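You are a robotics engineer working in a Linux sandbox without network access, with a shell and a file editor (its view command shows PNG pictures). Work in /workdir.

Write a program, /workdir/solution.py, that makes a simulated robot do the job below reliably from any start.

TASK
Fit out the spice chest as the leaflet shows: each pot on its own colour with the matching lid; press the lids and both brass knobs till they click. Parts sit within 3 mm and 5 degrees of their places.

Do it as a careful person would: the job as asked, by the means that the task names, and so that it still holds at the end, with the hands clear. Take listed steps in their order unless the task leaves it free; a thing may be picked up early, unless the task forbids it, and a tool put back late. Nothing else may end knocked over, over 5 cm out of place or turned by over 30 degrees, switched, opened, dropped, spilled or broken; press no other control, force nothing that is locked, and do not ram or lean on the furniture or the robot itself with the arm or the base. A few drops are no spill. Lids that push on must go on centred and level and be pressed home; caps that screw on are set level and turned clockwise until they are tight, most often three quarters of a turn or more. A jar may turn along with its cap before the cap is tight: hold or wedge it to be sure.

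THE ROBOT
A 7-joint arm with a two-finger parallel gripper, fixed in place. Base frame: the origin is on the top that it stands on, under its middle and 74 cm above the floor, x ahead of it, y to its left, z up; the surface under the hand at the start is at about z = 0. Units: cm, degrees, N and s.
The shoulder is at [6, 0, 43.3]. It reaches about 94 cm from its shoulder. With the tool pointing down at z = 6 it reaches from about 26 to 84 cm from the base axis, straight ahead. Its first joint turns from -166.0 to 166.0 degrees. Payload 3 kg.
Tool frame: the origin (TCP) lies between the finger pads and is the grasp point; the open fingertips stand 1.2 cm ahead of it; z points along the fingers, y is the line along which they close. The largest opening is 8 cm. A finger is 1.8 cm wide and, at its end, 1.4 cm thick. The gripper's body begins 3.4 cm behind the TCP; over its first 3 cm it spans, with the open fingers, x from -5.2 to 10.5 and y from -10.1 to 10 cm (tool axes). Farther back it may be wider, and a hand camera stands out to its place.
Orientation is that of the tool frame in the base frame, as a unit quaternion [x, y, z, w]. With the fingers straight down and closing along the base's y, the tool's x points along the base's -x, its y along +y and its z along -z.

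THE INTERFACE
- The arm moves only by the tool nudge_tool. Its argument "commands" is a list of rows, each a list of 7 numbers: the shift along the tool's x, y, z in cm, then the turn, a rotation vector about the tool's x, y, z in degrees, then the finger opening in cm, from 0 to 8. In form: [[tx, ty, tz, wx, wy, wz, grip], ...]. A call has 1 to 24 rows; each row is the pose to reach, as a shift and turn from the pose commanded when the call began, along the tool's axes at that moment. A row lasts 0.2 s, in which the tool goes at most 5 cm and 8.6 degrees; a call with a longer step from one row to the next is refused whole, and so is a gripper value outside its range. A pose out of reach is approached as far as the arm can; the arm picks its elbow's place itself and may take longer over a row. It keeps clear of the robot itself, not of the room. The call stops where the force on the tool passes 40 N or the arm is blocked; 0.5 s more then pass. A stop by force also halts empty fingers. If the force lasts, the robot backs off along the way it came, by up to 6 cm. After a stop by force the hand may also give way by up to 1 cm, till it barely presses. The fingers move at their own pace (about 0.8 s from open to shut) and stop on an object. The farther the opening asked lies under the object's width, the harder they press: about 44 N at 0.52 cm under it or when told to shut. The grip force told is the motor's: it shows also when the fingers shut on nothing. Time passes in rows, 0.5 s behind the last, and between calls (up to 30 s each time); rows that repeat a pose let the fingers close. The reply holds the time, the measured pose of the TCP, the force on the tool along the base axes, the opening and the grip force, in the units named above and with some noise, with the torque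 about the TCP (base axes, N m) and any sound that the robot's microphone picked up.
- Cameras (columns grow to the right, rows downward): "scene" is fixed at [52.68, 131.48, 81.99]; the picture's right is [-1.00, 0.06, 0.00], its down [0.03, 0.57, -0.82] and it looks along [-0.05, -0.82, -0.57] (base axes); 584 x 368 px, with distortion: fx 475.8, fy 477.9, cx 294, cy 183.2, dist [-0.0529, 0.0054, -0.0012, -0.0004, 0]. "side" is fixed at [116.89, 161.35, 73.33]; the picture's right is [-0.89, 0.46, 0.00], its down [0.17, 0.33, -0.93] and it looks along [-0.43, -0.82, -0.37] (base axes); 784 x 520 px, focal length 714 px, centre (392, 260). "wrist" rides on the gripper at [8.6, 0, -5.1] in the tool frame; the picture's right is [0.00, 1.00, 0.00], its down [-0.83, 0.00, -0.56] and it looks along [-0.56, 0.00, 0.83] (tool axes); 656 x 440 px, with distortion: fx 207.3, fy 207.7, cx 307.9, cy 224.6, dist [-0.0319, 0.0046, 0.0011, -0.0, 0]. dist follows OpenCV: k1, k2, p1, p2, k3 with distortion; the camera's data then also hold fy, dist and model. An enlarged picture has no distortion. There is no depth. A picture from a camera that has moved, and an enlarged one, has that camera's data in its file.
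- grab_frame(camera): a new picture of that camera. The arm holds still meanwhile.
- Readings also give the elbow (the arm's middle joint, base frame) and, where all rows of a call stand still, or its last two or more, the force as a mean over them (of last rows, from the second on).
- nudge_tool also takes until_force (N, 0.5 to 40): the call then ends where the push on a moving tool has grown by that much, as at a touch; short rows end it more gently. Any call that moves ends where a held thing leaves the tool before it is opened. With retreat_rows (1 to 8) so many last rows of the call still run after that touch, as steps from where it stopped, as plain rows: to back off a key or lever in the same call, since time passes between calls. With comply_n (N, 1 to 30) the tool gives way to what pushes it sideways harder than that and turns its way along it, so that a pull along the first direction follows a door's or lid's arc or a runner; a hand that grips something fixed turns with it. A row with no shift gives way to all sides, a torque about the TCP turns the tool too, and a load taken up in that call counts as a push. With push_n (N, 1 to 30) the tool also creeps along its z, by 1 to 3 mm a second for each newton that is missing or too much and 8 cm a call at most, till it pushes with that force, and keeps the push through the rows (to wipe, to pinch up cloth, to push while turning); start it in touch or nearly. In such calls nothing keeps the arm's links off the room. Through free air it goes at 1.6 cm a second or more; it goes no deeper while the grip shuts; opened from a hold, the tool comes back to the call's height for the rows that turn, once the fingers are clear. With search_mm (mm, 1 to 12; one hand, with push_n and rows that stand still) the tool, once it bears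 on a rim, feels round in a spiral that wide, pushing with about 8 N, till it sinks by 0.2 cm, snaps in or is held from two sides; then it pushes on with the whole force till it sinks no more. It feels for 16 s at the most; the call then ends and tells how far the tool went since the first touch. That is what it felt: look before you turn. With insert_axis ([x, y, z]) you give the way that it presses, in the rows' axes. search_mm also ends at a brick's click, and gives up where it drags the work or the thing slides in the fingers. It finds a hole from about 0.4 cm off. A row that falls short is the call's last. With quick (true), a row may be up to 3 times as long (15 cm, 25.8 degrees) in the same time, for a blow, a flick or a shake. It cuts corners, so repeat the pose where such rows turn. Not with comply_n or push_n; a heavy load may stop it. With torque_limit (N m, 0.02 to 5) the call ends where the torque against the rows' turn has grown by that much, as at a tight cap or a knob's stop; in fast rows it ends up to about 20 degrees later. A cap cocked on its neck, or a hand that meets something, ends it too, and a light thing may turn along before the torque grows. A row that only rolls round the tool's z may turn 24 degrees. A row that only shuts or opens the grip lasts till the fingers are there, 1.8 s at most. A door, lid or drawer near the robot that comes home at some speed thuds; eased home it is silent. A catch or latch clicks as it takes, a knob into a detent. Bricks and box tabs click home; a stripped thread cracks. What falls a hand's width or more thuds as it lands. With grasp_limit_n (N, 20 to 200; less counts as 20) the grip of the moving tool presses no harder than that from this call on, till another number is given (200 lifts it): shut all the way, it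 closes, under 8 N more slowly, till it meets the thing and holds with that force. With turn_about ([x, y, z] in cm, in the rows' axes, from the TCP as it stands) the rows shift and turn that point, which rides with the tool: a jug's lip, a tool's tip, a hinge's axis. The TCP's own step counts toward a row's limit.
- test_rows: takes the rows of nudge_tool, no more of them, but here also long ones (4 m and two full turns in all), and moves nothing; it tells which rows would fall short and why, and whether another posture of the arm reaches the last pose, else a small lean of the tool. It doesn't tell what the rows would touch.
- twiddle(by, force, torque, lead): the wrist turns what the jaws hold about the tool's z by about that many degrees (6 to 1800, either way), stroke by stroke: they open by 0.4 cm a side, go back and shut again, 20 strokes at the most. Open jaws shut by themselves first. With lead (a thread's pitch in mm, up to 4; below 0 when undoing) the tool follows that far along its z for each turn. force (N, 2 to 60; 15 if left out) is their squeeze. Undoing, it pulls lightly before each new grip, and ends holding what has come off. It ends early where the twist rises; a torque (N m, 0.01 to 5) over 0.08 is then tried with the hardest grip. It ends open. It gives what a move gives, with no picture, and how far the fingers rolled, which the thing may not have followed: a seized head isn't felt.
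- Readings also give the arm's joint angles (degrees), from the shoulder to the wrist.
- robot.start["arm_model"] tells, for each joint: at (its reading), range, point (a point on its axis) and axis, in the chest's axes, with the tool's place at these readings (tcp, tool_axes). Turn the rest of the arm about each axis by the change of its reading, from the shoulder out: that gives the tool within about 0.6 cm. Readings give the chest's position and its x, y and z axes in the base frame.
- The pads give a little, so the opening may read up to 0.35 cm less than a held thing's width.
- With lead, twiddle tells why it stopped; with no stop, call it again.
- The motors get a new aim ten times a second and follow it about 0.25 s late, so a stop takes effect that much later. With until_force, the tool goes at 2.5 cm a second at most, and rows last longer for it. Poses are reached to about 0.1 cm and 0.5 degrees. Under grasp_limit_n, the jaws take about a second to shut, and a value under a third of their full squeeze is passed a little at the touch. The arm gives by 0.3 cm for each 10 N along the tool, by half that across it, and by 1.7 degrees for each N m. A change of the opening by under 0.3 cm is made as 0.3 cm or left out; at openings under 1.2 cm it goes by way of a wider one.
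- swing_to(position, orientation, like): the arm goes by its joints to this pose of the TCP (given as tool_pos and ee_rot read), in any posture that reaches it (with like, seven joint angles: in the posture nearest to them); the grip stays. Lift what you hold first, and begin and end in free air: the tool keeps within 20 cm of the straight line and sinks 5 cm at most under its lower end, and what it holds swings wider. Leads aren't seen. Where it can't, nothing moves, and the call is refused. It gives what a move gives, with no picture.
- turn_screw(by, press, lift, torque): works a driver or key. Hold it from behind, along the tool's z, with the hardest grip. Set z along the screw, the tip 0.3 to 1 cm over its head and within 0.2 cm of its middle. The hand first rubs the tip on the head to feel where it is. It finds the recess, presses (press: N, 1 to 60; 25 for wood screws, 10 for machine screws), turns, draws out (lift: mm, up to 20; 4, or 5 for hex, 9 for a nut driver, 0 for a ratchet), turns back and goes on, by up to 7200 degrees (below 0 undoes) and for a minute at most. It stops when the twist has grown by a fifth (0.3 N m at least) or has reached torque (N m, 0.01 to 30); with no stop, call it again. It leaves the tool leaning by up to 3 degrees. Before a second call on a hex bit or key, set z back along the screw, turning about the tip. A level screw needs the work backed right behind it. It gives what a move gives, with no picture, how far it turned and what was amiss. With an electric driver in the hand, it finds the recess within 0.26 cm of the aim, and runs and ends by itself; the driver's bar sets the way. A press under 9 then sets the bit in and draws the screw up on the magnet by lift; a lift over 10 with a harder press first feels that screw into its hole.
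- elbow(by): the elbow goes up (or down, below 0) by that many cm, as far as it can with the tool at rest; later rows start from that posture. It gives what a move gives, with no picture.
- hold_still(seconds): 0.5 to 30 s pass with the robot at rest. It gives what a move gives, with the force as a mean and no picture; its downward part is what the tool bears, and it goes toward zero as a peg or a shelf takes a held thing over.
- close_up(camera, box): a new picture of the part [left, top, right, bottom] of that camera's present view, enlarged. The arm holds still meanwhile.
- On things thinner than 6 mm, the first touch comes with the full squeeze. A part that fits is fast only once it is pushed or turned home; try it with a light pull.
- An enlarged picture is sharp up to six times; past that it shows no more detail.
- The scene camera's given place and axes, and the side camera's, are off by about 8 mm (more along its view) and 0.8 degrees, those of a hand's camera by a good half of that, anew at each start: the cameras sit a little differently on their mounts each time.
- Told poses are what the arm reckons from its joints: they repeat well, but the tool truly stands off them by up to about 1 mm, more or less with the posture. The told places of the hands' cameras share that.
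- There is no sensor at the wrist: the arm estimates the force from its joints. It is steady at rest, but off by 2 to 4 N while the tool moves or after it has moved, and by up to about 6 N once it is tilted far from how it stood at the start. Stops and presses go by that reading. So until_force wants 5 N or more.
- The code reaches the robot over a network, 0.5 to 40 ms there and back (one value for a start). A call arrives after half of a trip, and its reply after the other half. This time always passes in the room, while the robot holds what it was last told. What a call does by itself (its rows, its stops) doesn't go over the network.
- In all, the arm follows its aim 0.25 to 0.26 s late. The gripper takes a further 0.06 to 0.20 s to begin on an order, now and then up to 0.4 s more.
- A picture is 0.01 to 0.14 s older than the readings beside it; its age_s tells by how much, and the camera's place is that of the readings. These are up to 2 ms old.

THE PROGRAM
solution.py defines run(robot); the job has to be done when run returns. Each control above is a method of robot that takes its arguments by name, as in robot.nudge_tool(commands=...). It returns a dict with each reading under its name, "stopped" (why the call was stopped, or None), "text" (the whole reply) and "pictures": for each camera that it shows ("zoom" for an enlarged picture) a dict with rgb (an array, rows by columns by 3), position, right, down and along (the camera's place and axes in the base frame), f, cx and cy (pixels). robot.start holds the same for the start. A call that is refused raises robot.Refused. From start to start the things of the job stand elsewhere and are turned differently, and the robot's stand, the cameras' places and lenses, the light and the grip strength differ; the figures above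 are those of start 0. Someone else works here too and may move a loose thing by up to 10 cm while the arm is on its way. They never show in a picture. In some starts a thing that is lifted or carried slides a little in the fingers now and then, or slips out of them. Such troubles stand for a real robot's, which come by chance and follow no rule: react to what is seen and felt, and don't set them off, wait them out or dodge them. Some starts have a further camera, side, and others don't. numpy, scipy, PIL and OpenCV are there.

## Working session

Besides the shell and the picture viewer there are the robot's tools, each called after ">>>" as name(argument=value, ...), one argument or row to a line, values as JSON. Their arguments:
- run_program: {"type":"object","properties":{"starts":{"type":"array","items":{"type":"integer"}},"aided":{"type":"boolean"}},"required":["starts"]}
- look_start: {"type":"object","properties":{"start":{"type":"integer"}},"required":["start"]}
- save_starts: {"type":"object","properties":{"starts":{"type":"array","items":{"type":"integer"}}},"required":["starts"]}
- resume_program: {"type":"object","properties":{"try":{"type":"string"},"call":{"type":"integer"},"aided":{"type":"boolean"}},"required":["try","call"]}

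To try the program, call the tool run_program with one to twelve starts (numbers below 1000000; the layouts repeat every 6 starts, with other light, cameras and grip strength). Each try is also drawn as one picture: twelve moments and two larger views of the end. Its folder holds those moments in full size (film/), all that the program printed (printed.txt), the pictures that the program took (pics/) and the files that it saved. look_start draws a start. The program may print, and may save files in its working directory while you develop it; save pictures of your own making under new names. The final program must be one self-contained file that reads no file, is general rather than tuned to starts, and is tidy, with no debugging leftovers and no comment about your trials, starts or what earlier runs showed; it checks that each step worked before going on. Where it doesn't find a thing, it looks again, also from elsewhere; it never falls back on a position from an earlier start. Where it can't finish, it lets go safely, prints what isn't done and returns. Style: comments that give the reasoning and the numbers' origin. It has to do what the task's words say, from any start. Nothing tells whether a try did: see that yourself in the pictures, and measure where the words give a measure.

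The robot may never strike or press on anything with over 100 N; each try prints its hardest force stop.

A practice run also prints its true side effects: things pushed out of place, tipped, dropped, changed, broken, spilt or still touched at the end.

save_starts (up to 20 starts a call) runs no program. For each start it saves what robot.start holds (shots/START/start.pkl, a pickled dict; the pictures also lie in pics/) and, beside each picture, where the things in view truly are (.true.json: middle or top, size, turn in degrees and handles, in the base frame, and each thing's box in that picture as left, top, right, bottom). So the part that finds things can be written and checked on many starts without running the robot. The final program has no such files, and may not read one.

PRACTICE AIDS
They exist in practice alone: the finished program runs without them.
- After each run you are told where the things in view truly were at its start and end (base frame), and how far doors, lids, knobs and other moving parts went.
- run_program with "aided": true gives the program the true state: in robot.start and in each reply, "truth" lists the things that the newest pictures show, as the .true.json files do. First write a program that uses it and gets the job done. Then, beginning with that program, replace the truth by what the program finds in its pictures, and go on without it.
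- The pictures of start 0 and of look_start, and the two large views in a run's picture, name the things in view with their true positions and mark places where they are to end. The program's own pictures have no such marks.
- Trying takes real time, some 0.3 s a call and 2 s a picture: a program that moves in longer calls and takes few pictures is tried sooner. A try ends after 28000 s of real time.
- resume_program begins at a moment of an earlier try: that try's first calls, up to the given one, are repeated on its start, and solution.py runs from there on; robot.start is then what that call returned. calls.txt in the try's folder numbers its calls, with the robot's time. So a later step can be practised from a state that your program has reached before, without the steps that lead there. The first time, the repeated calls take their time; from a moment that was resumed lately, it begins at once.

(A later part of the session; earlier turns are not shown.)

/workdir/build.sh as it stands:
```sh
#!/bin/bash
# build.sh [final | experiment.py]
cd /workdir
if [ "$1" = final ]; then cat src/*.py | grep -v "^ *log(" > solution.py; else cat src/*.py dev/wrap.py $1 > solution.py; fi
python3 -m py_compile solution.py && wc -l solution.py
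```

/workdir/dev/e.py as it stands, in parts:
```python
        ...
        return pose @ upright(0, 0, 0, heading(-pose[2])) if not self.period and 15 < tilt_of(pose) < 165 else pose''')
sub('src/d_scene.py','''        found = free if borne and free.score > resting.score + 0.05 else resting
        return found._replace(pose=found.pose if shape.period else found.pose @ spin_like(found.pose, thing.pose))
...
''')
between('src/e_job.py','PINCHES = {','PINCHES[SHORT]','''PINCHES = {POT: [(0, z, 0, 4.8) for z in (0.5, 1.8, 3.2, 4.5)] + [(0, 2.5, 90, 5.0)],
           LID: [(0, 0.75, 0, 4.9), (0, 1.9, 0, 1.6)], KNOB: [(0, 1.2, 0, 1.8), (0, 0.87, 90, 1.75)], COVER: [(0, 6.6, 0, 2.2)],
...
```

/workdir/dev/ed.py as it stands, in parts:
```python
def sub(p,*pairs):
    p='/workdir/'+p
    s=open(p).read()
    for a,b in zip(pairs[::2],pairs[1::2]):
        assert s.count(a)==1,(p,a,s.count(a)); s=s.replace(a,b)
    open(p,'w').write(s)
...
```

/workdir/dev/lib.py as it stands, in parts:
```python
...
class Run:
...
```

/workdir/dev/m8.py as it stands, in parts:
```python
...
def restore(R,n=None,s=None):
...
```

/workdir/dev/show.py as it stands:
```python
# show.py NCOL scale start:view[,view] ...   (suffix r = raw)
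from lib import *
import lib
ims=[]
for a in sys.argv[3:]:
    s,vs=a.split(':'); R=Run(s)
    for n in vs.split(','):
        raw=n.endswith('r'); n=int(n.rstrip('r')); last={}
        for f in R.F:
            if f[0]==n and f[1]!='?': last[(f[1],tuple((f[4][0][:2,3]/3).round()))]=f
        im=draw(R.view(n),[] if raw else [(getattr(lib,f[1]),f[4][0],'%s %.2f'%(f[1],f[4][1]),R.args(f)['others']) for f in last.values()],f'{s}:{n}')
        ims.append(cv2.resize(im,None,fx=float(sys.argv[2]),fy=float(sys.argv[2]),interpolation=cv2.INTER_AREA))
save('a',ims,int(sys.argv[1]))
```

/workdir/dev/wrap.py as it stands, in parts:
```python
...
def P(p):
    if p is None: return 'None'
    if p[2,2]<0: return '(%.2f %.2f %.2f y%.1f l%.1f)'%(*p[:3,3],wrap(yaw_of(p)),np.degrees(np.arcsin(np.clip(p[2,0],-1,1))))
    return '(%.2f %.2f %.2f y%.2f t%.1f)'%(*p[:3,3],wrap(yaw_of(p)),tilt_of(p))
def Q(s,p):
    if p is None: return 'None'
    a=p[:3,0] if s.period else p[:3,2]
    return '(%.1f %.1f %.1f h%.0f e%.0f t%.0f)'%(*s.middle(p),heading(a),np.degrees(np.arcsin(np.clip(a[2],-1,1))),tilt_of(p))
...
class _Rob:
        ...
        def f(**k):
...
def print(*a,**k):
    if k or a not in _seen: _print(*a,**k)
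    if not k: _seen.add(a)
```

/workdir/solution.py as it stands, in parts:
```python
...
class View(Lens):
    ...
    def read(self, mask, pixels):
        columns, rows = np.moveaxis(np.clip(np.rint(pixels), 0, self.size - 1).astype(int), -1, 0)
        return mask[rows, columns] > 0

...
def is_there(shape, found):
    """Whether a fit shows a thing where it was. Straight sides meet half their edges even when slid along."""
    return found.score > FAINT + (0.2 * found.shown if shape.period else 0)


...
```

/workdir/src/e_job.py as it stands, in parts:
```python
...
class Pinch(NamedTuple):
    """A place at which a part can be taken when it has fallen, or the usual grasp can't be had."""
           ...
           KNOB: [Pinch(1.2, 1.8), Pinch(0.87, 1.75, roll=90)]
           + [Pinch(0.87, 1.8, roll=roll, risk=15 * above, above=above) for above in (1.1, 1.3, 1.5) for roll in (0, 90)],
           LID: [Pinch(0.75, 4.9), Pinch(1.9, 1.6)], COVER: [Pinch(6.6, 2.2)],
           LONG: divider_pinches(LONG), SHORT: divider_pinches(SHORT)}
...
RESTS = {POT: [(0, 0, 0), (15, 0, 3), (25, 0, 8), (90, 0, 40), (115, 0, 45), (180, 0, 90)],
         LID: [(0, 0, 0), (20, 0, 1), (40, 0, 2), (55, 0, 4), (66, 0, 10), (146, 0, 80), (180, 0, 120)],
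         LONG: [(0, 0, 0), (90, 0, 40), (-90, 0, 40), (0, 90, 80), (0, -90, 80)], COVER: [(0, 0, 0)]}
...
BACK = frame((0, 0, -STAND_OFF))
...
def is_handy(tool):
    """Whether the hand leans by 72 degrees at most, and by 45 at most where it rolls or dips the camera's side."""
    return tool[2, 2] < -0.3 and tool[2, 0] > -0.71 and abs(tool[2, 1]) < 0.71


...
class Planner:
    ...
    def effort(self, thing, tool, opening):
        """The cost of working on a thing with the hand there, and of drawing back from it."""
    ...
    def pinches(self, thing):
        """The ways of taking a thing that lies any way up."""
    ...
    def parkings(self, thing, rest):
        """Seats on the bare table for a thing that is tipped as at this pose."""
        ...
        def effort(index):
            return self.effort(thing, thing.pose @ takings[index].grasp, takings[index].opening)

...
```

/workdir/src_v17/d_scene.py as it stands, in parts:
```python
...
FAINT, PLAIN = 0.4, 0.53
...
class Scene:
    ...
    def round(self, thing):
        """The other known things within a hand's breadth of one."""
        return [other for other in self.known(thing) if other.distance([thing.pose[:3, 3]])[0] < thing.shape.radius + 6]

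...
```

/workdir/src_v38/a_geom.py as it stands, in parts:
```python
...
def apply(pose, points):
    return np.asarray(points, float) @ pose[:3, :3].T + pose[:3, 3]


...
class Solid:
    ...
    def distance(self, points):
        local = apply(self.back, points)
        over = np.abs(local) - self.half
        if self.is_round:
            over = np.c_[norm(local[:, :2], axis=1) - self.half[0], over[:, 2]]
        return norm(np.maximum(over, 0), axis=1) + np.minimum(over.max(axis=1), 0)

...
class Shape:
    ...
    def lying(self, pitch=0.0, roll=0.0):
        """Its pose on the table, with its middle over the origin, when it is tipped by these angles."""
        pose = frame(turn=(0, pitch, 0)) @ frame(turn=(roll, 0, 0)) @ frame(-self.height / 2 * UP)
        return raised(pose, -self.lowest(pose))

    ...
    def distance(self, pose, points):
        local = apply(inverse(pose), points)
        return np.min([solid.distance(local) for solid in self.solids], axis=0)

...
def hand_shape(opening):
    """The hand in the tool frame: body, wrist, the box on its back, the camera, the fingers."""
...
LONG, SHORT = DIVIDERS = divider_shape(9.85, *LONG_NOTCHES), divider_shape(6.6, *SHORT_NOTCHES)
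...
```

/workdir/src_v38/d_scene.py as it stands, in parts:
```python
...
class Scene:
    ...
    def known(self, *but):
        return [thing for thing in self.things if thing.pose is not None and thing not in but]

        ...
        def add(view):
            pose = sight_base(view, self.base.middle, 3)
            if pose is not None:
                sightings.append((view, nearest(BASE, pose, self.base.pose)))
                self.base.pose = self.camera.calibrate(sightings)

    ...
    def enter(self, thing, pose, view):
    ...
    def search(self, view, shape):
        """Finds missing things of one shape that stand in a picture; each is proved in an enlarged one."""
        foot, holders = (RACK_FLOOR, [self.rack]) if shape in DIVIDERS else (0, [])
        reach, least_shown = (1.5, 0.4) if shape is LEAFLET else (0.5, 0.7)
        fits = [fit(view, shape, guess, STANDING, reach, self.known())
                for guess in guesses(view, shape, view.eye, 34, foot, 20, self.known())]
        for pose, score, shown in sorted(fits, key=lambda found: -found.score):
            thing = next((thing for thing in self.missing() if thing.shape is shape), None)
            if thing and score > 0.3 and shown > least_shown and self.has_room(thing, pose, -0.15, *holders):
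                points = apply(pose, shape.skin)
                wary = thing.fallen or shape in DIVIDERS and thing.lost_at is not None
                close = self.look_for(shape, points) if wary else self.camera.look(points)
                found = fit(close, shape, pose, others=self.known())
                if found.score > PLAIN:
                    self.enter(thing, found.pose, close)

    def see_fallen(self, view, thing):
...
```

>>> run_program(
  starts=[54,55,56,57,58,59],
  aided=true,
)

```text
start 54: the program ran to its end; ended at 788 s after 543 calls; force stops 0; side effects: none; picture: runs/044_start54/film.png
truly, at the start (base frame, cm): teak chest base middle [50.6, 21.3, 3.0], turned -138.0 degrees; long divider middle [49.3, -14.1, 2.1], turned -144.0 degrees; short divider middle [44.7, -7.6, 2.1], turned -144.0 degrees; short divider middle [47.0, -10.9, 2.1], turned -144.0 degrees; brown spice pot middle [83.3, 31.0, 2.5], turned -164.0 degrees; red spice pot middle [76.9, 23.7, 2.5], turned -171.0 degrees; yellow spice pot middle [59.3, 40.9, 2.5], turned -132.0 degrees; green spice pot middle [68.7, 30.7, 2.5], turned -132.0 degrees; black spice pot middle [67.2, 43.1, 2.5], turned -133.0 degrees; chest cover middle [63.6, 7.5, 3.9], turned -134.0 degrees; white spice pot middle [57.6, 54.1, 2.5], turned -165.0 degrees; red pot lid middle [21.1, 0.1, 1.1], turned -111.0 degrees; brown pot lid middle [29.5, 23.9, 1.1], turned -163.0 degrees; white pot lid middle [30.0, -2.5, 1.1], turned -136.0 degrees; green pot lid middle [26.7, 6.8, 1.1], turned -140.0 degrees; black pot lid middle [37.3, 5.7, 1.1], turned -169.0 degrees
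truly, at the end (base frame, cm): teak chest base middle [50.6, 21.3, 3.0], turned -138.0 degrees; long divider middle [50.6, 21.3, 3.6], turned 42.0 degrees; short divider middle [35.7, 23.1, 0.3], turned -120.0 degrees; short divider middle [48.2, 19.1, 3.6], turned 132.0 degrees; brown spice pot middle [83.3, 31.0, 2.5], turned -164.0 degrees; red spice pot middle [76.9, 23.7, 2.5], turned -171.0 degrees; yellow spice pot middle [59.3, 40.9, 2.5], turned -132.0 degrees; green spice pot middle [68.7, 30.7, 2.5], turned -132.0 degrees; black spice pot middle [67.2, 43.1, 2.5], turned -133.0 degrees; chest cover middle [63.6, 7.5, 3.9], turned -134.0 degrees; white spice pot middle [57.6, 54.1, 2.5], turned -165.0 degrees; red pot lid middle [21.1, 0.1, 1.1], turned -111.0 degrees; brown pot lid middle [42.6, 42.1, 1.1], turned -148.0 degrees; white pot lid middle [30.0, -2.5, 1.1], turned -136.0 degrees; green pot lid middle [26.7, 6.8, 1.1], turned -140.0 degrees; black pot lid middle [37.3, 5.7, 1.1], turned -169.0 degrees

start 55: the program ran to its end; ended at 649 s after 457 calls; force stops 0; side effects: none; picture: runs/044_start55/film.png
truly, at the start (base frame, cm): teak chest base middle [40.4, -20.5, 3.0], turned -179.0 degrees; long divider middle [21.1, -41.3, 2.1], turned -178.0 degrees; short divider middle [20.7, -33.3, 2.1], turned -178.0 degrees; short divider middle [20.9, -37.3, 2.1], turned -178.0 degrees; brown spice pot middle [78.9, -31.6, 2.5], turned -164.0 degrees; red spice pot middle [69.9, -31.3, 2.5], turned -166.0 degrees; yellow spice pot middle [56.0, -3.0, 2.5], turned -161.0 degrees; green spice pot middle [60.8, -16.1, 2.5], turned 178.0 degrees; black spice pot middle [68.7, -9.9, 2.5], turned -179.0 degrees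; chest cover middle [50.7, -38.2, 3.9], turned 180.0 degrees; white spice pot middle [79.6, -15.2, 2.5], turned 153.0 degrees; red pot lid middle [17.1, -6.3, 1.1], turned -171.0 degrees; brown pot lid middle [28.5, -5.9, 1.1], turned 174.0 degrees; white pot lid middle [10.6, -27.4, 1.1], turned -167.0 degrees; green pot lid middle [17.7, -14.6, 1.1], turned -143.0 degrees; black pot lid middle [20.8, -23.9, 1.1], turned -174.0 degrees
truly, at the end (base frame, cm): teak chest base middle [40.4, -20.5, 3.0], turned -179.0 degrees; long divider middle [40.5, -20.5, 3.6], turned 1.0 degrees; short divider middle [6.4, -44.2, 1.6], turned -180.0 degrees; short divider middle [35.3, -42.7, 0.3], turned 121.0 degrees; brown spice pot middle [78.9, -31.6, 2.5], turned -164.0 degrees; red spice pot middle [69.9, -31.3, 2.5], turned -166.0 degrees; yellow spice pot middle [56.0, -3.0, 2.5], turned -161.0 degrees; green spice pot middle [60.8, -16.1, 2.5], turned 178.0 degrees; black spice pot middle [68.7, -9.9, 2.5], turned -179.0 degrees; chest cover middle [50.7, -38.2, 3.9], turned 180.0 degrees; white spice pot middle [79.6, -15.2, 2.5], turned 153.0 degrees; red pot lid middle [17.1, -6.3, 1.1], turned -171.0 degrees; brown pot lid middle [28.5, -5.9, 1.1], turned 174.0 degrees; white pot lid middle [10.6, -27.4, 1.1], turned -167.0 degrees; green pot lid middle [17.7, -14.6, 1.1], turned -143.0 degrees; black pot lid middle [20.8, -23.9, 1.1], turned -174.0 degrees

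start 56: the program ran to its end; ended at 1049 s after 875 calls; force stops 0; side effects: none; picture: runs/044_start56/film.png
truly, at the start (base frame, cm): teak chest base middle [49.7, 20.6, 3.0], turned -141.0 degrees; long divider middle [42.4, -12.4, 2.1], turned -148.0 degrees; short divider middle [38.2, -5.6, 2.1], turned -148.0 degrees; short divider middle [40.3, -9.0, 2.1], turned -148.0 degrees; brown spice pot middle [79.6, 41.7, 2.5], turned -165.0 degrees; red spice pot middle [76.7, 25.5, 2.5], turned -120.0 degrees; yellow spice pot middle [60.1, 39.8, 2.5], turned -133.0 degrees; green spice pot middle [64.1, 33.3, 2.5], turned -148.0 degrees; black spice pot middle [53.0, 47.9, 2.5], turned -105.0 degrees; chest cover middle [64.9, 7.9, 3.9], turned -137.0 degrees; white spice pot middle [61.2, 54.8, 2.5], turned -130.0 degrees; red pot lid middle [19.4, 0.3, 1.1], turned -148.0 degrees; brown pot lid middle [31.9, 26.0, 1.1], turned -164.0 degrees; white pot lid middle [33.4, -0.2, 1.1], turned -124.0 degrees; green pot lid middle [20.1, 11.2, 1.1], turned -170.0 degrees; black pot lid middle [36.9, 6.3, 1.1], turned -131.0 degrees
truly, at the end (base frame, cm): teak chest base middle [49.7, 20.6, 3.0], turned -141.0 degrees; long divider middle [49.7, 20.5, 3.6], turned -141.0 degrees; short divider middle [52.2, 22.6, 3.6], turned -51.0 degrees; short divider middle [47.2, 18.5, 3.6], turned -51.0 degrees; brown spice pot middle [79.6, 41.7, 2.5], turned -165.0 degrees; red spice pot middle [76.7, 25.5, 2.5], turned -120.0 degrees; yellow spice pot middle [60.1, 39.8, 2.5], turned -133.0 degrees; green spice pot middle [64.1, 33.3, 2.5], turned -148.0 degrees; black spice pot middle [53.0, 47.9, 2.5], turned -105.0 degrees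; chest cover middle [64.9, 7.9, 3.9], turned -137.0 degrees; white spice pot middle [61.2, 54.8, 2.5], turned -130.0 degrees; red pot lid middle [19.4, 0.3, 1.1], turned -148.0 degrees; brown pot lid middle [31.9, 26.0, 1.1], turned -164.0 degrees; white pot lid middle [33.4, -0.2, 1.1], turned -124.0 degrees; green pot lid middle [20.1, 11.2, 1.1], turned -170.0 degrees; black pot lid middle [36.9, 6.3, 1.1], turned -131.0 degrees

start 57: the program ran to its end; ended at 901 s after 578 calls; force stops 0; side effects: none; picture: runs/044_start57/film.png
truly, at the start (base frame, cm): teak chest base middle [48.2, 20.8, 3.0], turned -139.0 degrees; long divider middle [41.9, -13.7, 2.1], turned -136.0 degrees; short divider middle [36.3, -8.0, 2.1], turned -136.0 degrees; short divider middle [39.1, -10.8, 2.1], turned -136.0 degrees; brown spice pot middle [82.6, 31.7, 2.5], turned -140.0 degrees; red spice pot middle [70.9, 38.0, 2.5], turned -140.0 degrees; yellow spice pot middle [47.2, 37.9, 2.5], turned -134.0 degrees; green spice pot middle [61.4, 37.4, 2.5], turned -125.0 degrees; black spice pot middle [56.8, 49.2, 2.5], turned -113.0 degrees; chest cover middle [65.3, 7.7, 3.9], turned -133.0 degrees; white spice pot middle [72.2, 54.3, 2.5], turned -159.0 degrees; red pot lid middle [20.4, -2.0, 1.1], turned -111.0 degrees; brown pot lid middle [30.8, 11.2, 1.1], turned -125.0 degrees; white pot lid middle [33.6, 0.0, 1.1], turned -136.0 degrees; green pot lid middle [27.2, 21.6, 1.1], turned -156.0 degrees; black pot lid middle [38.7, 4.4, 1.1], turned -135.0 degrees
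truly, at the end (base frame, cm): teak chest base middle [48.2, 20.8, 3.0], turned -139.0 degrees; long divider middle [48.2, 20.8, 3.6], turned -139.0 degrees; short divider middle [50.6, 23.0, 3.6], turned 131.0 degrees; short divider middle [45.7, 18.7, 3.6], turned -49.0 degrees; brown spice pot middle [82.6, 31.7, 2.5], turned -140.0 degrees; red spice pot middle [70.9, 38.0, 2.5], turned -140.0 degrees; yellow spice pot middle [47.2, 37.9, 2.5], turned -134.0 degrees; green spice pot middle [61.4, 37.4, 2.5], turned -125.0 degrees; black spice pot middle [56.8, 49.2, 2.5], turned -113.0 degrees; chest cover middle [71.4, 12.9, 3.9], turned -133.0 degrees; white spice pot middle [72.2, 54.3, 2.5], turned -159.0 degrees; red pot lid middle [20.4, -2.0, 1.1], turned -111.0 degrees; brown pot lid middle [50.2, -17.4, 1.1], turned 175.0 degrees; white pot lid middle [33.6, 0.0, 1.1], turned -136.0 degrees; green pot lid middle [44.2, -20.8, 1.1], turned 177.0 degrees; black pot lid middle [38.7, 4.4, 1.1], turned -135.0 degrees

start 58: the program ran to its end; ended at 678 s after 559 calls; force stops 0; side effects: none; picture: runs/044_start58/film.png
truly, at the start (base frame, cm): teak chest base middle [48.8, 20.3, 3.0], turned -135.0 degrees; long divider middle [42.1, -13.3, 2.1], turned -145.0 degrees; short divider middle [37.5, -6.7, 2.1], turned -145.0 degrees; short divider middle [39.8, -10.0, 2.1], turned -145.0 degrees; brown spice pot middle [77.8, 45.0, 2.5], turned -119.0 degrees; red spice pot middle [73.4, 36.2, 2.5], turned -104.0 degrees; yellow spice pot middle [53.2, 41.7, 2.5], turned -144.0 degrees; green spice pot middle [59.4, 37.9, 2.5], turned -135.0 degrees; black spice pot middle [67.0, 41.4, 2.5], turned -138.0 degrees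; chest cover middle [63.3, 10.5, 3.9], turned -139.0 degrees; white spice pot middle [64.1, 50.7, 2.5], turned -134.0 degrees; red pot lid middle [18.6, 14.1, 1.1], turned -167.0 degrees; brown pot lid middle [35.6, 26.7, 1.1], turned -168.0 degrees; white pot lid middle [32.6, 0.2, 1.1], turned -131.0 degrees; green pot lid middle [24.9, 3.1, 1.1], turned -113.0 degrees; black pot lid middle [39.3, 4.2, 1.1], turned -132.0 degrees
truly, at the end (base frame, cm): teak chest base middle [48.8, 20.3, 3.0], turned -135.0 degrees; long divider middle [48.8, 20.4, 3.6], turned 45.0 degrees; short divider middle [36.1, -5.3, 2.1], turned -142.0 degrees; short divider middle [43.8, -13.8, 1.1], turned -157.0 degrees; brown spice pot middle [77.8, 45.0, 2.5], turned -119.0 degrees; red spice pot middle [73.4, 36.2, 2.5], turned -104.0 degrees; yellow spice pot middle [53.2, 41.7, 2.5], turned -144.0 degrees; green spice pot middle [59.4, 37.9, 2.5], turned -135.0 degrees; black spice pot middle [67.0, 41.4, 2.5], turned -138.0 degrees; chest cover middle [63.3, 10.5, 3.9], turned -139.0 degrees; white spice pot middle [64.1, 50.7, 2.5], turned -134.0 degrees; red pot lid middle [18.6, 14.1, 1.1], turned -167.0 degrees; brown pot lid middle [35.6, 26.7, 1.1], turned -168.0 degrees; white pot lid middle [32.6, 0.2, 1.1], turned -131.0 degrees; green pot lid middle [24.9, 3.1, 1.1], turned -113.0 degrees; black pot lid middle [39.3, 4.2, 1.1], turned -132.0 degrees

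start 59: the program ran to its end; ended at 776 s after 558 calls; force stops 0; side effects: none; picture: runs/044_start59/film.png
truly, at the start (base frame, cm): teak chest base middle [50.2, -18.6, 3.0], turned 172.0 degrees; long divider middle [21.8, -40.3, 2.1], turned -176.0 degrees; short divider middle [21.2, -32.4, 2.1], turned -176.0 degrees; short divider middle [21.5, -36.3, 2.1], turned -176.0 degrees; brown spice pot middle [82.3, -26.1, 2.5], turned 176.0 degrees; red spice pot middle [76.1, -35.4, 2.5], turned -160.0 degrees; yellow spice pot middle [69.5, -8.9, 2.5], turned -171.0 degrees; green spice pot middle [72.5, -24.1, 2.5], turned 179.0 degrees; black spice pot middle [78.5, -11.7, 2.5], turned -160.0 degrees; chest cover middle [54.4, -38.8, 3.9], turned 171.0 degrees; white spice pot middle [86.9, -5.5, 2.5], turned -176.0 degrees; red pot lid middle [23.1, -7.7, 1.1], turned -169.0 degrees; brown pot lid middle [38.4, -3.2, 1.1], turned -143.0 degrees; white pot lid middle [22.6, -25.3, 1.1], turned -164.0 degrees; green pot lid middle [22.9, -15.9, 1.1], turned 164.0 degrees; black pot lid middle [29.8, -22.9, 1.1], turned 180.0 degrees
truly, at the end (base frame, cm): teak chest base middle [50.2, -18.6, 3.0], turned 172.0 degrees; long divider middle [50.2, -18.6, 3.6], turned 172.0 degrees; short divider middle [47.0, -18.2, 3.6], turned -98.0 degrees; short divider middle [53.4, -19.0, 3.6], turned 82.0 degrees; brown spice pot middle [82.3, -26.1, 2.5], turned 176.0 degrees; red spice pot middle [76.1, -35.4, 2.5], turned -160.0 degrees; yellow spice pot middle [69.5, -8.9, 2.5], turned -171.0 degrees; green spice pot middle [72.5, -24.1, 2.5], turned 179.0 degrees; black spice pot middle [78.5, -11.7, 2.5], turned -160.0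 degrees; chest cover middle [54.4, -38.8, 3.9], turned 171.0 degrees; white spice pot middle [86.9, -5.5, 2.5], turned -176.0 degrees; red pot lid middle [23.1, -7.7, 1.1], turned -169.0 degrees; brown pot lid middle [38.1, -4.0, 1.1], turned -136.0 degrees; white pot lid middle [22.6, -25.3, 1.1], turned -164.0 degrees; green pot lid middle [22.9, -15.9, 1.1], turned 164.0 degrees; black pot lid middle [29.8, -22.9, 1.1], turned 180.0 degrees
```

```bash
cd /workdir; for s in 54 55 56 57 58 59; do echo "== $s"; grep "^DROP\|^TROUBLE\|^RESULT\|^SUMMARY\|NOWAY\|Traceback" runs/044_start$s/log.txt | sed -E 's/([0-9])\.[0-9]+([ )])/\1\2/g' | cut -c1-125 | head -16; done
```

```text
== 54
DROP long divider f0 (48 -14 7 y36 t17) #67
TROUBLE long divider it slipped out of the fingers (48 -14 10 y36 l16) 0.0
TROUBLE long divider it has slid in the fingers (50 20 7 y42 l-0) 0.42
TROUBLE long divider it has slid in the fingers (37 36 10 y101 l-0) 0.42
DROP first short divider f0 (49 6 10 y93 t7) #243
TROUBLE first short divider it slipped out of the fingers (50 9 13 y93 l-0) 0.0
DROP second short divider f0 (51 5 8 y81 t9) #356
TROUBLE second short divider it slipped out of the fingers (51 7 12 y81 l-8) 0.0
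TROUBLE second short divider there is no room for the hand (43 42 9 y44 l10) 2.96
TROUBLE second short divider there is no room for the hand (31 28 31 y48 l29) 2.96
TROUBLE second short divider there is no room for the hand (31 28 30 y48 l30) 2.96
TROUBLE second short divider there is no room for the hand (31 28 30 y48 l29) 2.96
TROUBLE second short divider there is no room for the hand (31 28 30 y48 l30) 2.96
TROUBLE second short divider there is no room for the hand (31 28 30 y48 l30) 2.96
TROUBLE second short divider there is no room for the hand (31 28 31 y48 l30) 2.96
TROUBLE second short divider there is no room for the hand (31 28 30 y48 l30) 2.96
== 55
DROP long divider f0 (38 -25 10 y151 t10) #69
TROUBLE long divider it slipped out of the fingers (37 -24 13 y-28 l9) 0.0
TROUBLE long divider it slipped out of the fingers (2 -40 8 y-89 l-0) 0.0
TROUBLE long divider it has slid in the fingers (39 -20 14 y1 l-0) 0.43
DROP first short divider f0 (20 -37 7 y2 t5) #222
TROUBLE first short divider it slipped out of the fingers (23 -37 10 y2 l1) 0.0
DROP second short divider f0 (6 -44 6 y0 t4) #255
TROUBLE first short divider it slipped out of the fingers (8 -43 10 y0 l-4) 0.0
TROUBLE first short divider there is no room for the hand (42 -37 31 y-45 l23) 4.49
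TROUBLE first short divider there is no room for the hand (42 -37 30 y-45 l22) 4.49
TROUBLE first short divider there is no room for the hand (42 -37 30 y-45 l22) 4.49
TROUBLE first short divider there is no room for the hand (42 -37 31 y-45 l22) 4.49
TROUBLE first short divider there is no room for the hand (42 -37 31 y-45 l22) 4.49
TROUBLE first short divider there is no room for the hand (42 -37 31 y-45 l23) 4.49
TROUBLE first short divider there is no room for the hand (42 -37 31 y-45 l22) 4.49
TROUBLE first short divider there is no room for the hand (42 -37 30 y-45 l23) 4.49
== 56
DROP long divider f0 (49 19 10 y38 t9) #68
TROUBLE long divider it slipped out of the fingers (48 18 14 y38 l4) 0.0
TROUBLE long divider the fingers can't get round it (45 24 13 y-60 l60) 1.84
DROP first short divider f0 (40 -9 7 y31 t2) #220
TROUBLE first short divider it slipped out of the fingers (41 -8 10 y31 l-0) 0.0
TROUBLE first short divider it has slid in the fingers (45 20 7 y129 l-0) 0.44
TROUBLE first short divider it has slid in the fingers (46 20 8 y129 l-0) 0.44
TROUBLE first short divider it has slid in the fingers (46 19 7 y129 l-0) 0.44
TROUBLE first short divider it has slid in the fingers (46 19 7 y129 l-0) 0.44
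DROP second short divider f0 (37 -5 7 y31 t15) #696
TROUBLE second short divider it slipped out of the fingers (39 -4 10 y31 l1) 0.0
TROUBLE second short divider things aren't as they were last seen (47 6 12 y89 l54) 1.84
== 57
DROP long divider f0 (42 -14 7 y43 t14) #69
TROUBLE long divider it slipped out of the fingers (41 -13 10 y43 l-0) 0.0
DROP first short divider f0 (45 1 9 y86 t2) #210
TROUBLE first short divider it slipped out of the fingers (45 5 12 y86 l1) 0.0
TROUBLE first short divider things aren't as they were last seen (34 33 6 y69 l48) 4.48
TROUBLE first short divider things aren't as they were last seen (47 -10 10 y-92 l60) 1.78
DROP second short divider f0 (47 7 9 y93 t4) #432
TROUBLE second short divider it slipped out of the fingers (47 10 12 y93 l-0) 0.0
== 58
DROP long divider f0 (46 -5 8 y37 t8) #61
TROUBLE long divider it slipped out of the fingers (46 -5 11 y37 l7) 0.0
DROP first short divider f0 (41 -9 9 y34 t15) #95
TROUBLE long divider it slipped out of the fingers (39 -11 12 y-145 l-1) 0.0
TROUBLE long divider things aren't as they were last seen (46 -3 10 y34 l0) 2.01
TROUBLE first short divider things aren't as they were last seen (37 -19 9 y22 l-12) 4.52
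TROUBLE first short divider things aren't as they were last seen (39 -18 9 y-157 l-3) 4.52
TROUBLE first short divider things aren't as they were last seen (37 -19 9 y23 l-12) 4.52
TROUBLE first short divider things aren't as they were last seen (39 -18 9 y-157 l-4) 4.52
TROUBLE first short divider things aren't as they were last seen (37 -19 9 y23 l-12) 4.52
TROUBLE first short divider things aren't as they were last seen (39 -18 9 y-156 l-3) 4.52
TROUBLE first short divider things aren't as they were last seen (37 -19 9 y23 l-12) 4.52
TROUBLE first short divider things aren't as they were last seen (39 -18 9 y-157 l-4) 4.52
TROUBLE first short divider things aren't as they were last seen (37 -19 9 y23 l-12) 4.52
TROUBLE first short divider things aren't as they were last seen (39 -18 9 y-157 l-4) 4.52
TROUBLE first short divider things aren't as they were last seen (37 -19 9 y23 l-12) 4.52
== 59
DROP long divider f0 (21 -40 7 y4 t2) #68
TROUBLE long divider it slipped out of the fingers (20 -40 10 y4 l-1) 0.0
DROP first short divider f0 (48 -24 12 y68 t18) #143
TROUBLE first short divider it slipped out of the fingers (50 -21 14 y68 l16) 0.0
TROUBLE first short divider things aren't as they were last seen (48 -8 11 y-89 l60) 1.79
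DROP second short divider f0 (33 -28 9 y40 t11) #444
TROUBLE second short divider it slipped out of the fingers (35 -27 12 y40 l-3) 0.0
```

```bash
cd /workdir/dev && cat > q4.py <<'EOF'
from m8 import *
for s in sys.argv[1:]:
    R=Run('044_start'+s); job,S=restore(R,-1); Pl=job.planner
    print(s,[(t.name[:6],Q(t.shape,t.pose),t in S.fitted) for t in S.dividers], 'rack',P(S.rack.pose))
    last=[f for f in R.F if f[1]=='SHORT' and f[4][1]>.7][-1]
    th=next((t for t in S.dividers if t.pose is None),None)
    print(' last fit',last[0],Q(SHORT,last[4][0]))
EOF
python3 q4.py 54 55 58; cd ..; for s in 54 55 58; do echo == $s; grep "^PLAN\|^CRAMPED\|^FALLEN\|^DROP" runs/044_start$s/log.txt | tail -22 | head -12 | sed -E 's/([0-9]\.[0-9])[0-9]([ )])/\1\2/g' | cut -c1-150; done; sed -n '/def save_state/,/^def /p' dev/wrap.py | head; grep -n "state" dev/wrap.py | cut -c1-200
```

```text
54 [('long d', '(50.7 21.3 3.6 h42 e-0 t0)', True), ('first ', '(48.3 19.1 3.6 h132 e-0 t0)', True), ('second', 'None', False)] rack (46.49 -10.07 0.00 y36.05 t0.0)
 last fit 279 (35.8 23.2 0.2 h59 e-0 t90)
55 [('long d', '(40.6 -20.6 3.6 h1 e0 t0)', True), ('first ', 'None', False), ('second', '(6.6 -44.2 1.6 h0 e0 t0)', False)] rack (21.02 -37.02 0.00 y3.03 t0.0)
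 last fit 252 (35.4 -42.7 0.2 h121 e0 t90)
58 [('long d', '(48.8 20.5 3.6 h45 e-0 t0)', True), ('first ', '(43.9 -14.0 1.3 h25 e-4 t111)', False), ('second', 'None', False)] rack (41.16 -11.64 0.00 y37.80 t0.0)
 last fit 351 (43.9 -13.8 1.3 h23 e-4 t111)
== 54
CRAMPED second short divider
FALLEN (35.8 23.2 0.2 h59 e-0 t90) s0.9 v1.00
FALLEN (35.8 23.1 0.2 h59 e-0 t90) s0.9 v1.00
CRAMPED second short divider
FALLEN (35.8 23.2 0.2 h59 e-0 t90) s0.9 v1.00
FALLEN (35.8 23.2 0.2 h59 e-0 t90) s0.8 v1.00
CRAMPED second short divider
FALLEN (35.8 23.2 0.2 h59 e-0 t90) s0.9 v1.00
FALLEN (35.8 23.2 0.2 h59 e-0 t90) s0.8 v1.00
CRAMPED second short divider
FALLEN (35.8 23.2 0.2 h59 e-0 t90) s0.9 v1.00
FALLEN (35.8 23.2 0.2 h59 e-0 t90) s0.8 v1.00
== 55
CRAMPED first short divider
FALLEN (35.4 -42.7 0.3 h121 e-0 t90) s0.9 v1.00
FALLEN (35.4 -42.7 0.2 h121 e0 t90) s0.8 v1.00
CRAMPED first short divider
FALLEN (35.4 -42.7 0.3 h121 e-0 t90) s0.9 v1.00
FALLEN (35.4 -42.7 0.2 h121 e0 t90) s0.8 v1.00
CRAMPED first short divider
FALLEN (35.4 -42.7 0.3 h121 e-0 t90) s0.9 v1.00
FALLEN (35.4 -42.7 0.2 h121 e0 t90) s0.8 v1.00
CRAMPED first short divider
FALLEN (35.4 -42.7 0.3 h121 e0 t90) s0.9 v1.00
FALLEN (35.4 -42.7 0.2 h121 e0 t90) s0.8 v1.00
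== 58
FALLEN (43.9 -14.0 1.3 h25 e-4 t111) s0.8 v1.00
FALLEN (44.0 -14.0 1.2 h25 e-4 t110) s0.8 v1.00
PLAN long divider (47.2 -3.4 0.5 y34.4 t0.0) 0.5 (48.8 20.4 2.0 y44.8 t0.0) (48.4 20.0 5.0 y44.8 l-0.0) (46.8 -3.7 3.5 y34.4 l-0.0)
FALLEN (48.5 -5.5 1.3 h33 e-2 t61) s0.8 v0.96
FALLEN (48.5 -5.5 1.3 h33 e-2 t60) s0.8 v0.96
PLAN long divider (49.2 -6.7 0.5 y37.2 t60.3) 56.4 (26.5 20.7 9.8 y120.0 t90.0) (26.4 23.1 9.9 y43.0 l72.0) (48.4 -5.6 2.5 y32.7 l-15.0)
FALLEN (24.5 21.4 9.8 h171 e-90 t90) s0.9 v1.00
FALLEN (24.5 21.4 9.8 h-159 e-90 t90) s0.8 v1.00
PLAN long divider (23.3 20.3 9.8 y44.3 l-90.0) 3.2 (25.7 22.1 0.0 y-90.0 t0.0) (25.7 23.8 2.5 y-90.0 l-36.0) (25.1 22.0 11.5 y44.3 l54.0)
PLAN long divider (25.8 22.0 0.0 y-90.0 t0.0) 8.2 (48.7 20.4 2.0 y-135.2 t0.0) (48.4 20.0 5.0 y44.8 l0.0) (26.1 21.5 2.9 y89.9 l0.0)
PLAN first short divider (43.3 -12.6 1.8 y-144.9 l-4.1) 64.3 (50.4 -6.4 6.6 y30.0 t90.0) (51.0 -4.8 12.7 y120.0 l72.0) (38.4 -16.6 2.7 y23.1 l-12.7)
PLAN first short divider (43.3 -12.6 1.8 y-144.9 l-4.1) 94.7 (42.6 34.6 0.2 y-150.0 t90.0) (47.1 38.8 1.1 y30.0 l0.0) (38.5 -16.6 2.6 y-156.9 l-4.1)
21:    S=_J.scene; pickle.dump(dict(things=[(t.name,_nm(t.shape),t.pose,t.fallen,t in S.fitted) for t in S.things],table=S.table,woods=S.woods,error=S.camera.error,failed=_J.planner.failed,joints=S.ar
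```

```bash
cd /workdir/dev && sed -n 18,26p wrap.py | cut -c1-420 && cat > q4.py <<'EOF'
from m8 import *
from collections import Counter
s=sys.argv[1]
R=Run('044_start'+s); job,S=restore(R,-1); Pl=job.planner
last=[f for f in R.F if f[1]=='SHORT' and f[4][1]>.7][-1]
th=next((t for t in S.dividers if t.pose is None),None); th.pose=last[4][0]
print(s,[(t.name,round(float(t.distance(th.skin).min()),1)) for t in S.known(th) if t.distance(th.skin).min()<14])
T=list(Pl.pinches(th)); print(len(T),'pinches')
for pitch,roll,left in RESTS[SHORT]:
    rest=SHORT.lying(pitch,roll); c=Counter()
    for t in T:
        if is_handy(rest@t.grasp):
            tool=th.pose@t.grasp; why=set()
            for tl in (tool,tool@BACK):
                pts=apply(tl,hand_shape(round(t.opening,1)).skin)
                if 2*pts[:,2].min()<=.15: why.add('table')
                why|={o.name or 'fixed' for o in S.known(th) if o.distance(pts).min()<=.15}
            if not why and np.isinf(Pl.effort(th,tool,t.opening)): why={'strain'}
            c[tuple(sorted(why))]+=1
    print(pitch,roll,len(Pl.parkings(th,rest)),c.most_common(6))
EOF
python3 q4.py 54 > /tmp/o54 & python3 q4.py 55; wait; cat /tmp/o54; python3 show.py 3 0.7 044_start54:276r 044_start55:249r 044_start58:350,351,352
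```

```text
    global _J; _J=self; _ji(self,r)
Job.__init__=_jinit
def _dump():
    S=_J.scene; pickle.dump(dict(things=[(t.name,_nm(t.shape),t.pose,t.fallen,t in S.fitted) for t in S.things],table=S.table,woods=S.woods,error=S.camera.error,failed=_J.planner.failed,joints=S.arm.joints,pose=S.arm.pose,opening=S.arm.opening),open('state%d.pkl'%_R.n,'wb'))
def _nm(s): return next((k for k,v in globals().items() if v is s),'?')
_V=[]; _F=[]
_vi=View.__init__
def _vinit(self,picture,camera,hand):
    _vi(self,picture,camera,hand); self.n=len(_V)
55 [('base', 8.2), ('leaflet', 0.9), ('cover', 1.1), ('', 5.1)]
270 pinches
0 0 30 []
90 0 15 [(('cover', 'fixed', 'leaflet', 'table'), 21), (('cover', 'leaflet'), 15), (('cover',), 9), (('cover', 'leaflet', 'table'), 6), (('cover', 'fixed', 'leaflet'), 4)]
-90 0 15 [(('cover',), 20), (('cover', 'table'), 9), (('base', 'cover', 'table'), 6), (('cover', 'leaflet'), 5), (('base', 'cover', 'fixed', 'table'), 4), (('base', 'cover'), 3)]
0 90 2 []
0 -90 2 [(('cover',), 128), (('cover', 'leaflet'), 74), (('cover', 'fixed', 'leaflet', 'table'), 21), (('cover', 'fixed', 'leaflet'), 10), (('cover', 'table'), 9), (('cover', 'leaflet', 'table'), 6)]
54 [('base', 1.0), ('pin', 9.1), ('long divider', 9.1), ('first short divider', 5.1), ('brown lid', 10.9), ('black lid', 9.1), ('green lid', 9.7)]
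270 pinches
0 0 44 []
90 0 14 [(('base', 'pin'), 13), (('base', 'pin', 'table'), 10), (('base',), 8), (('base', 'table'), 6), (('base', 'first short divider'), 6), (('base', 'black lid', 'fixed', 'green lid', 'table'), 4)]
-90 0 14 [(('base',), 15), (('base', 'table'), 12), (('base', 'first short divider', 'table'), 11), (('base', 'first short divider'), 10), (('base', 'pin'), 3), (('base', 'brown lid', 'table'), 3)]
0 90 14 [(('base',), 81), (('base', 'pin'), 58), (('base', 'first short divider'), 56), (('first short divider',), 20), (('base', 'table'), 18), (('base', 'first short divider', 'table'), 11)]
0 -90 14 []
```

View /workdir/pics/a.png

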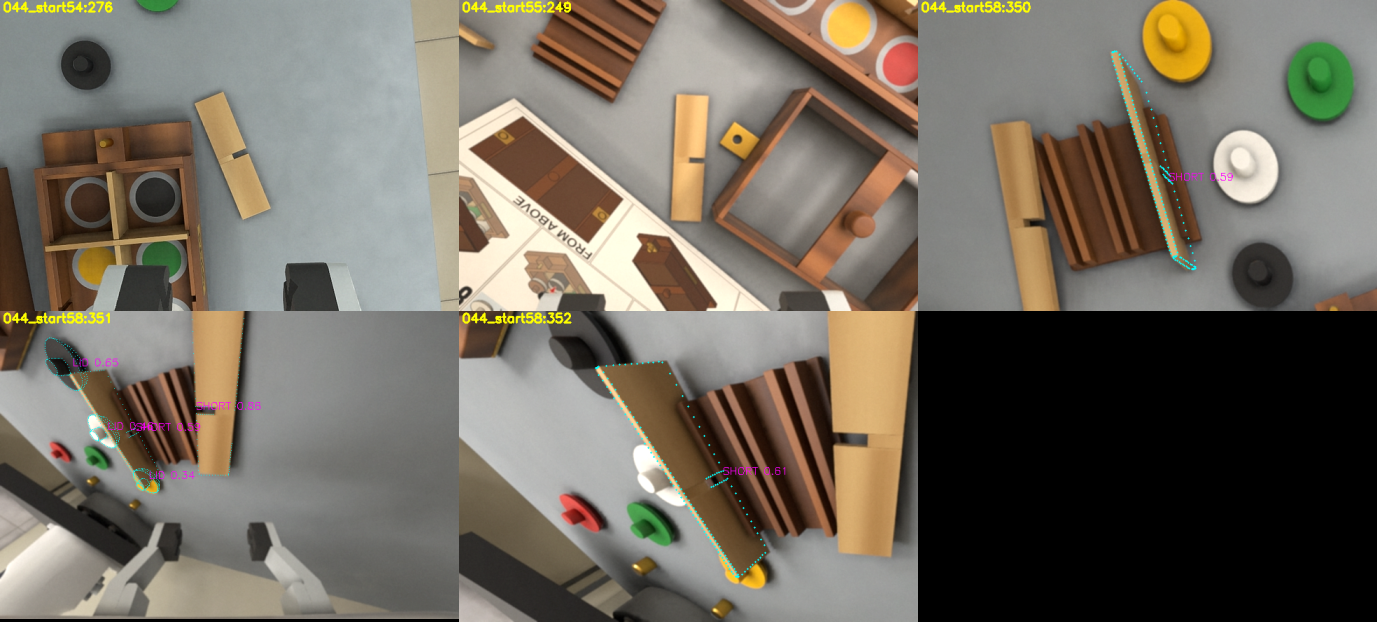

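```bash
cd /workdir && ls -d runs/0{19,20,23,27,28,30,31,34,39}_start* | wc -l; for d in runs/0{19,20,23,27,28,30,31,34,39}_start*; do grep -h "slipped\|slid\|no room\|won't\|doesn't sit\|isn't" $d/printed.txt | sort -u | sed -E "s/^(brown|yellow|red|black|green|white|first|second) //" | sort -u; done | cut -c1-70 | sort | uniq -c | sort -rn
```

```text
72
     13 pot: it slipped out of the fingers
      9 long divider: it has slid in the fingers
      7 short divider: it has slid in the fingers
      6 knob: it slipped out of the fingers
      4 cover: it slipped out of the fingers
      3 knob: there is no room for the hand
      3 knob: it won't go in
      2 pot: there is no room for the hand
      1 short divider: it slipped out of the fingers
      1 lid: it slipped out of the fingers
```

```bash
cd /workdir/dev && python3 - <<'EOF'
from ed import *
sub('src/d_scene.py',
'''                if found.score > PLAIN:
                    self.enter(thing, found.pose, close)
''',
'''                # A lost divider that fits only so-so may be leaning, and is left to the search for fallen things.
                if found.score > PLAIN and (is_there(shape, found) or not wary):
                    self.enter(thing, found.pose, close)
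''')
EOF
cd .. && cp -r src src_v39 && ./build.sh final && cp solution.py final_v39.py && awk 'length>120{print FILENAME": "FNR}' solution.py; grep -n "log(\|pickle\|open(\|truth" solution.py; grep -n -i "#.*\(start [0-9]\|trial\|earlier run\|run 0\|layout\|debug\|todo\)" solution.py; python3 - <<'EOF'
import ast,re,collections
s=open('/workdir/solution.py').read(); t=ast.parse(s)
words=collections.Counter(re.findall(r'[A-Za-z_]\w*',s))
names=set()
for n in ast.walk(t):
    if isinstance(n,(ast.FunctionDef,ast.ClassDef)): names.add(n.name)
    elif isinstance(n,ast.Name) and isinstance(n.ctx,ast.Store): names.add(n.id)
    elif isinstance(n,ast.Attribute) and isinstance(n.ctx,ast.Store): names.add(n.attr)
    elif isinstance(n,ast.alias): names.add(n.asname or n.name)
print('unused:',[n for n in names if words[n]<2])
EOF
sed -n 1,32p solution.py
```

```text
2015 solution.py
solution.py: 1480
410:        self.tones = np.log(smooth)
472:    return np.log(rgb + 1) @ np.transpose([(1, 0, -1), (-0.65, 1, -0.35)])
701:                tones = cv2.blur(np.log(view.colours(points) + 25), (1, 5))
772:    fine, coarse = (norm(np.gradient(cv2.GaussianBlur(np.log(colours[None] + 25), (0, 0), blur)[0], axis=0), axis=1)
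1050:    red, green, blue = np.log(np.divide(rgb, grey) + 0.1)
unused: ['run']
"""Fits out the spice chest in the leaflet's order: dividers, pots, lids, cover, brass knobs.

Each thing is known by its shape. The same shape is matched to the edges in the hand camera's
pictures (on the table, in the fingers and in the chest) and keeps the hand clear of it.
Units are cm, degrees and N. A pose is a 4 x 4 matrix in the base frame.
"""
from collections import Counter
from functools import lru_cache
from itertools import product
from typing import NamedTuple

import cv2
import numpy as np
from scipy.optimize import least_squares, linear_sum_assignment
from scipy.spatial.distance import cdist
from scipy.spatial.transform import Rotation

# ---------------------------------------------------------------------------------- geometry

UP = np.array([0.0, 0.0, 1.0])
norm = np.linalg.norm


def frame(shift=(0, 0, 0), turn=(0, 0, 0)):
    """The pose with this origin and this rotation vector."""
    pose = np.eye(4)
    pose[:3, :3] = cv2.Rodrigues(np.radians(np.array(turn, float)))[0]
    pose[:3, 3] = shift
    return pose


def upright(x, y, z=0.0, yaw=0.0):
```

```bash
cd /workdir && sed -n 1478,1482p solution.py && cd dev && python3 - <<'EOF'
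from ed import *
sub('src/e_job.py',
'''           + [Pinch(0.87, 1.8, roll=roll, risk=15 * above, above=above) for above in (1.1, 1.3, 1.5) for roll in (0, 90)],
''',
'''           + [Pinch(0.87, 1.8, 0, roll, 15 * above, above) for above in (1.1, 1.3, 1.5) for roll in (0, 90)],
''')
EOF
cd .. && rm -r src_v39 && cp -r src src_v39 && ./build.sh final && cp solution.py final_v39.py && awk 'length>120{print FILENAME": "FNR}' solution.py; python3 -c "import solution; print('imports')"; md5sum solution.py
```

```text
           + [Pinch(4.5, 4.8, x * side, risk=60 * x) for x in (1.0, 1.5, 2.0) for side in SIDES],
           KNOB: [Pinch(1.2, 1.8), Pinch(0.87, 1.75, roll=90)]
           + [Pinch(0.87, 1.8, roll=roll, risk=15 * above, above=above) for above in (1.1, 1.3, 1.5) for roll in (0, 90)],
           LID: [Pinch(0.75, 4.9), Pinch(1.9, 1.6)], COVER: [Pinch(6.6, 2.2)],
           LONG: divider_pinches(LONG), SHORT: divider_pinches(SHORT)}
2015 solution.py
imports
9a1de416671a81067e3462a0c9cfc899  solution.py
```

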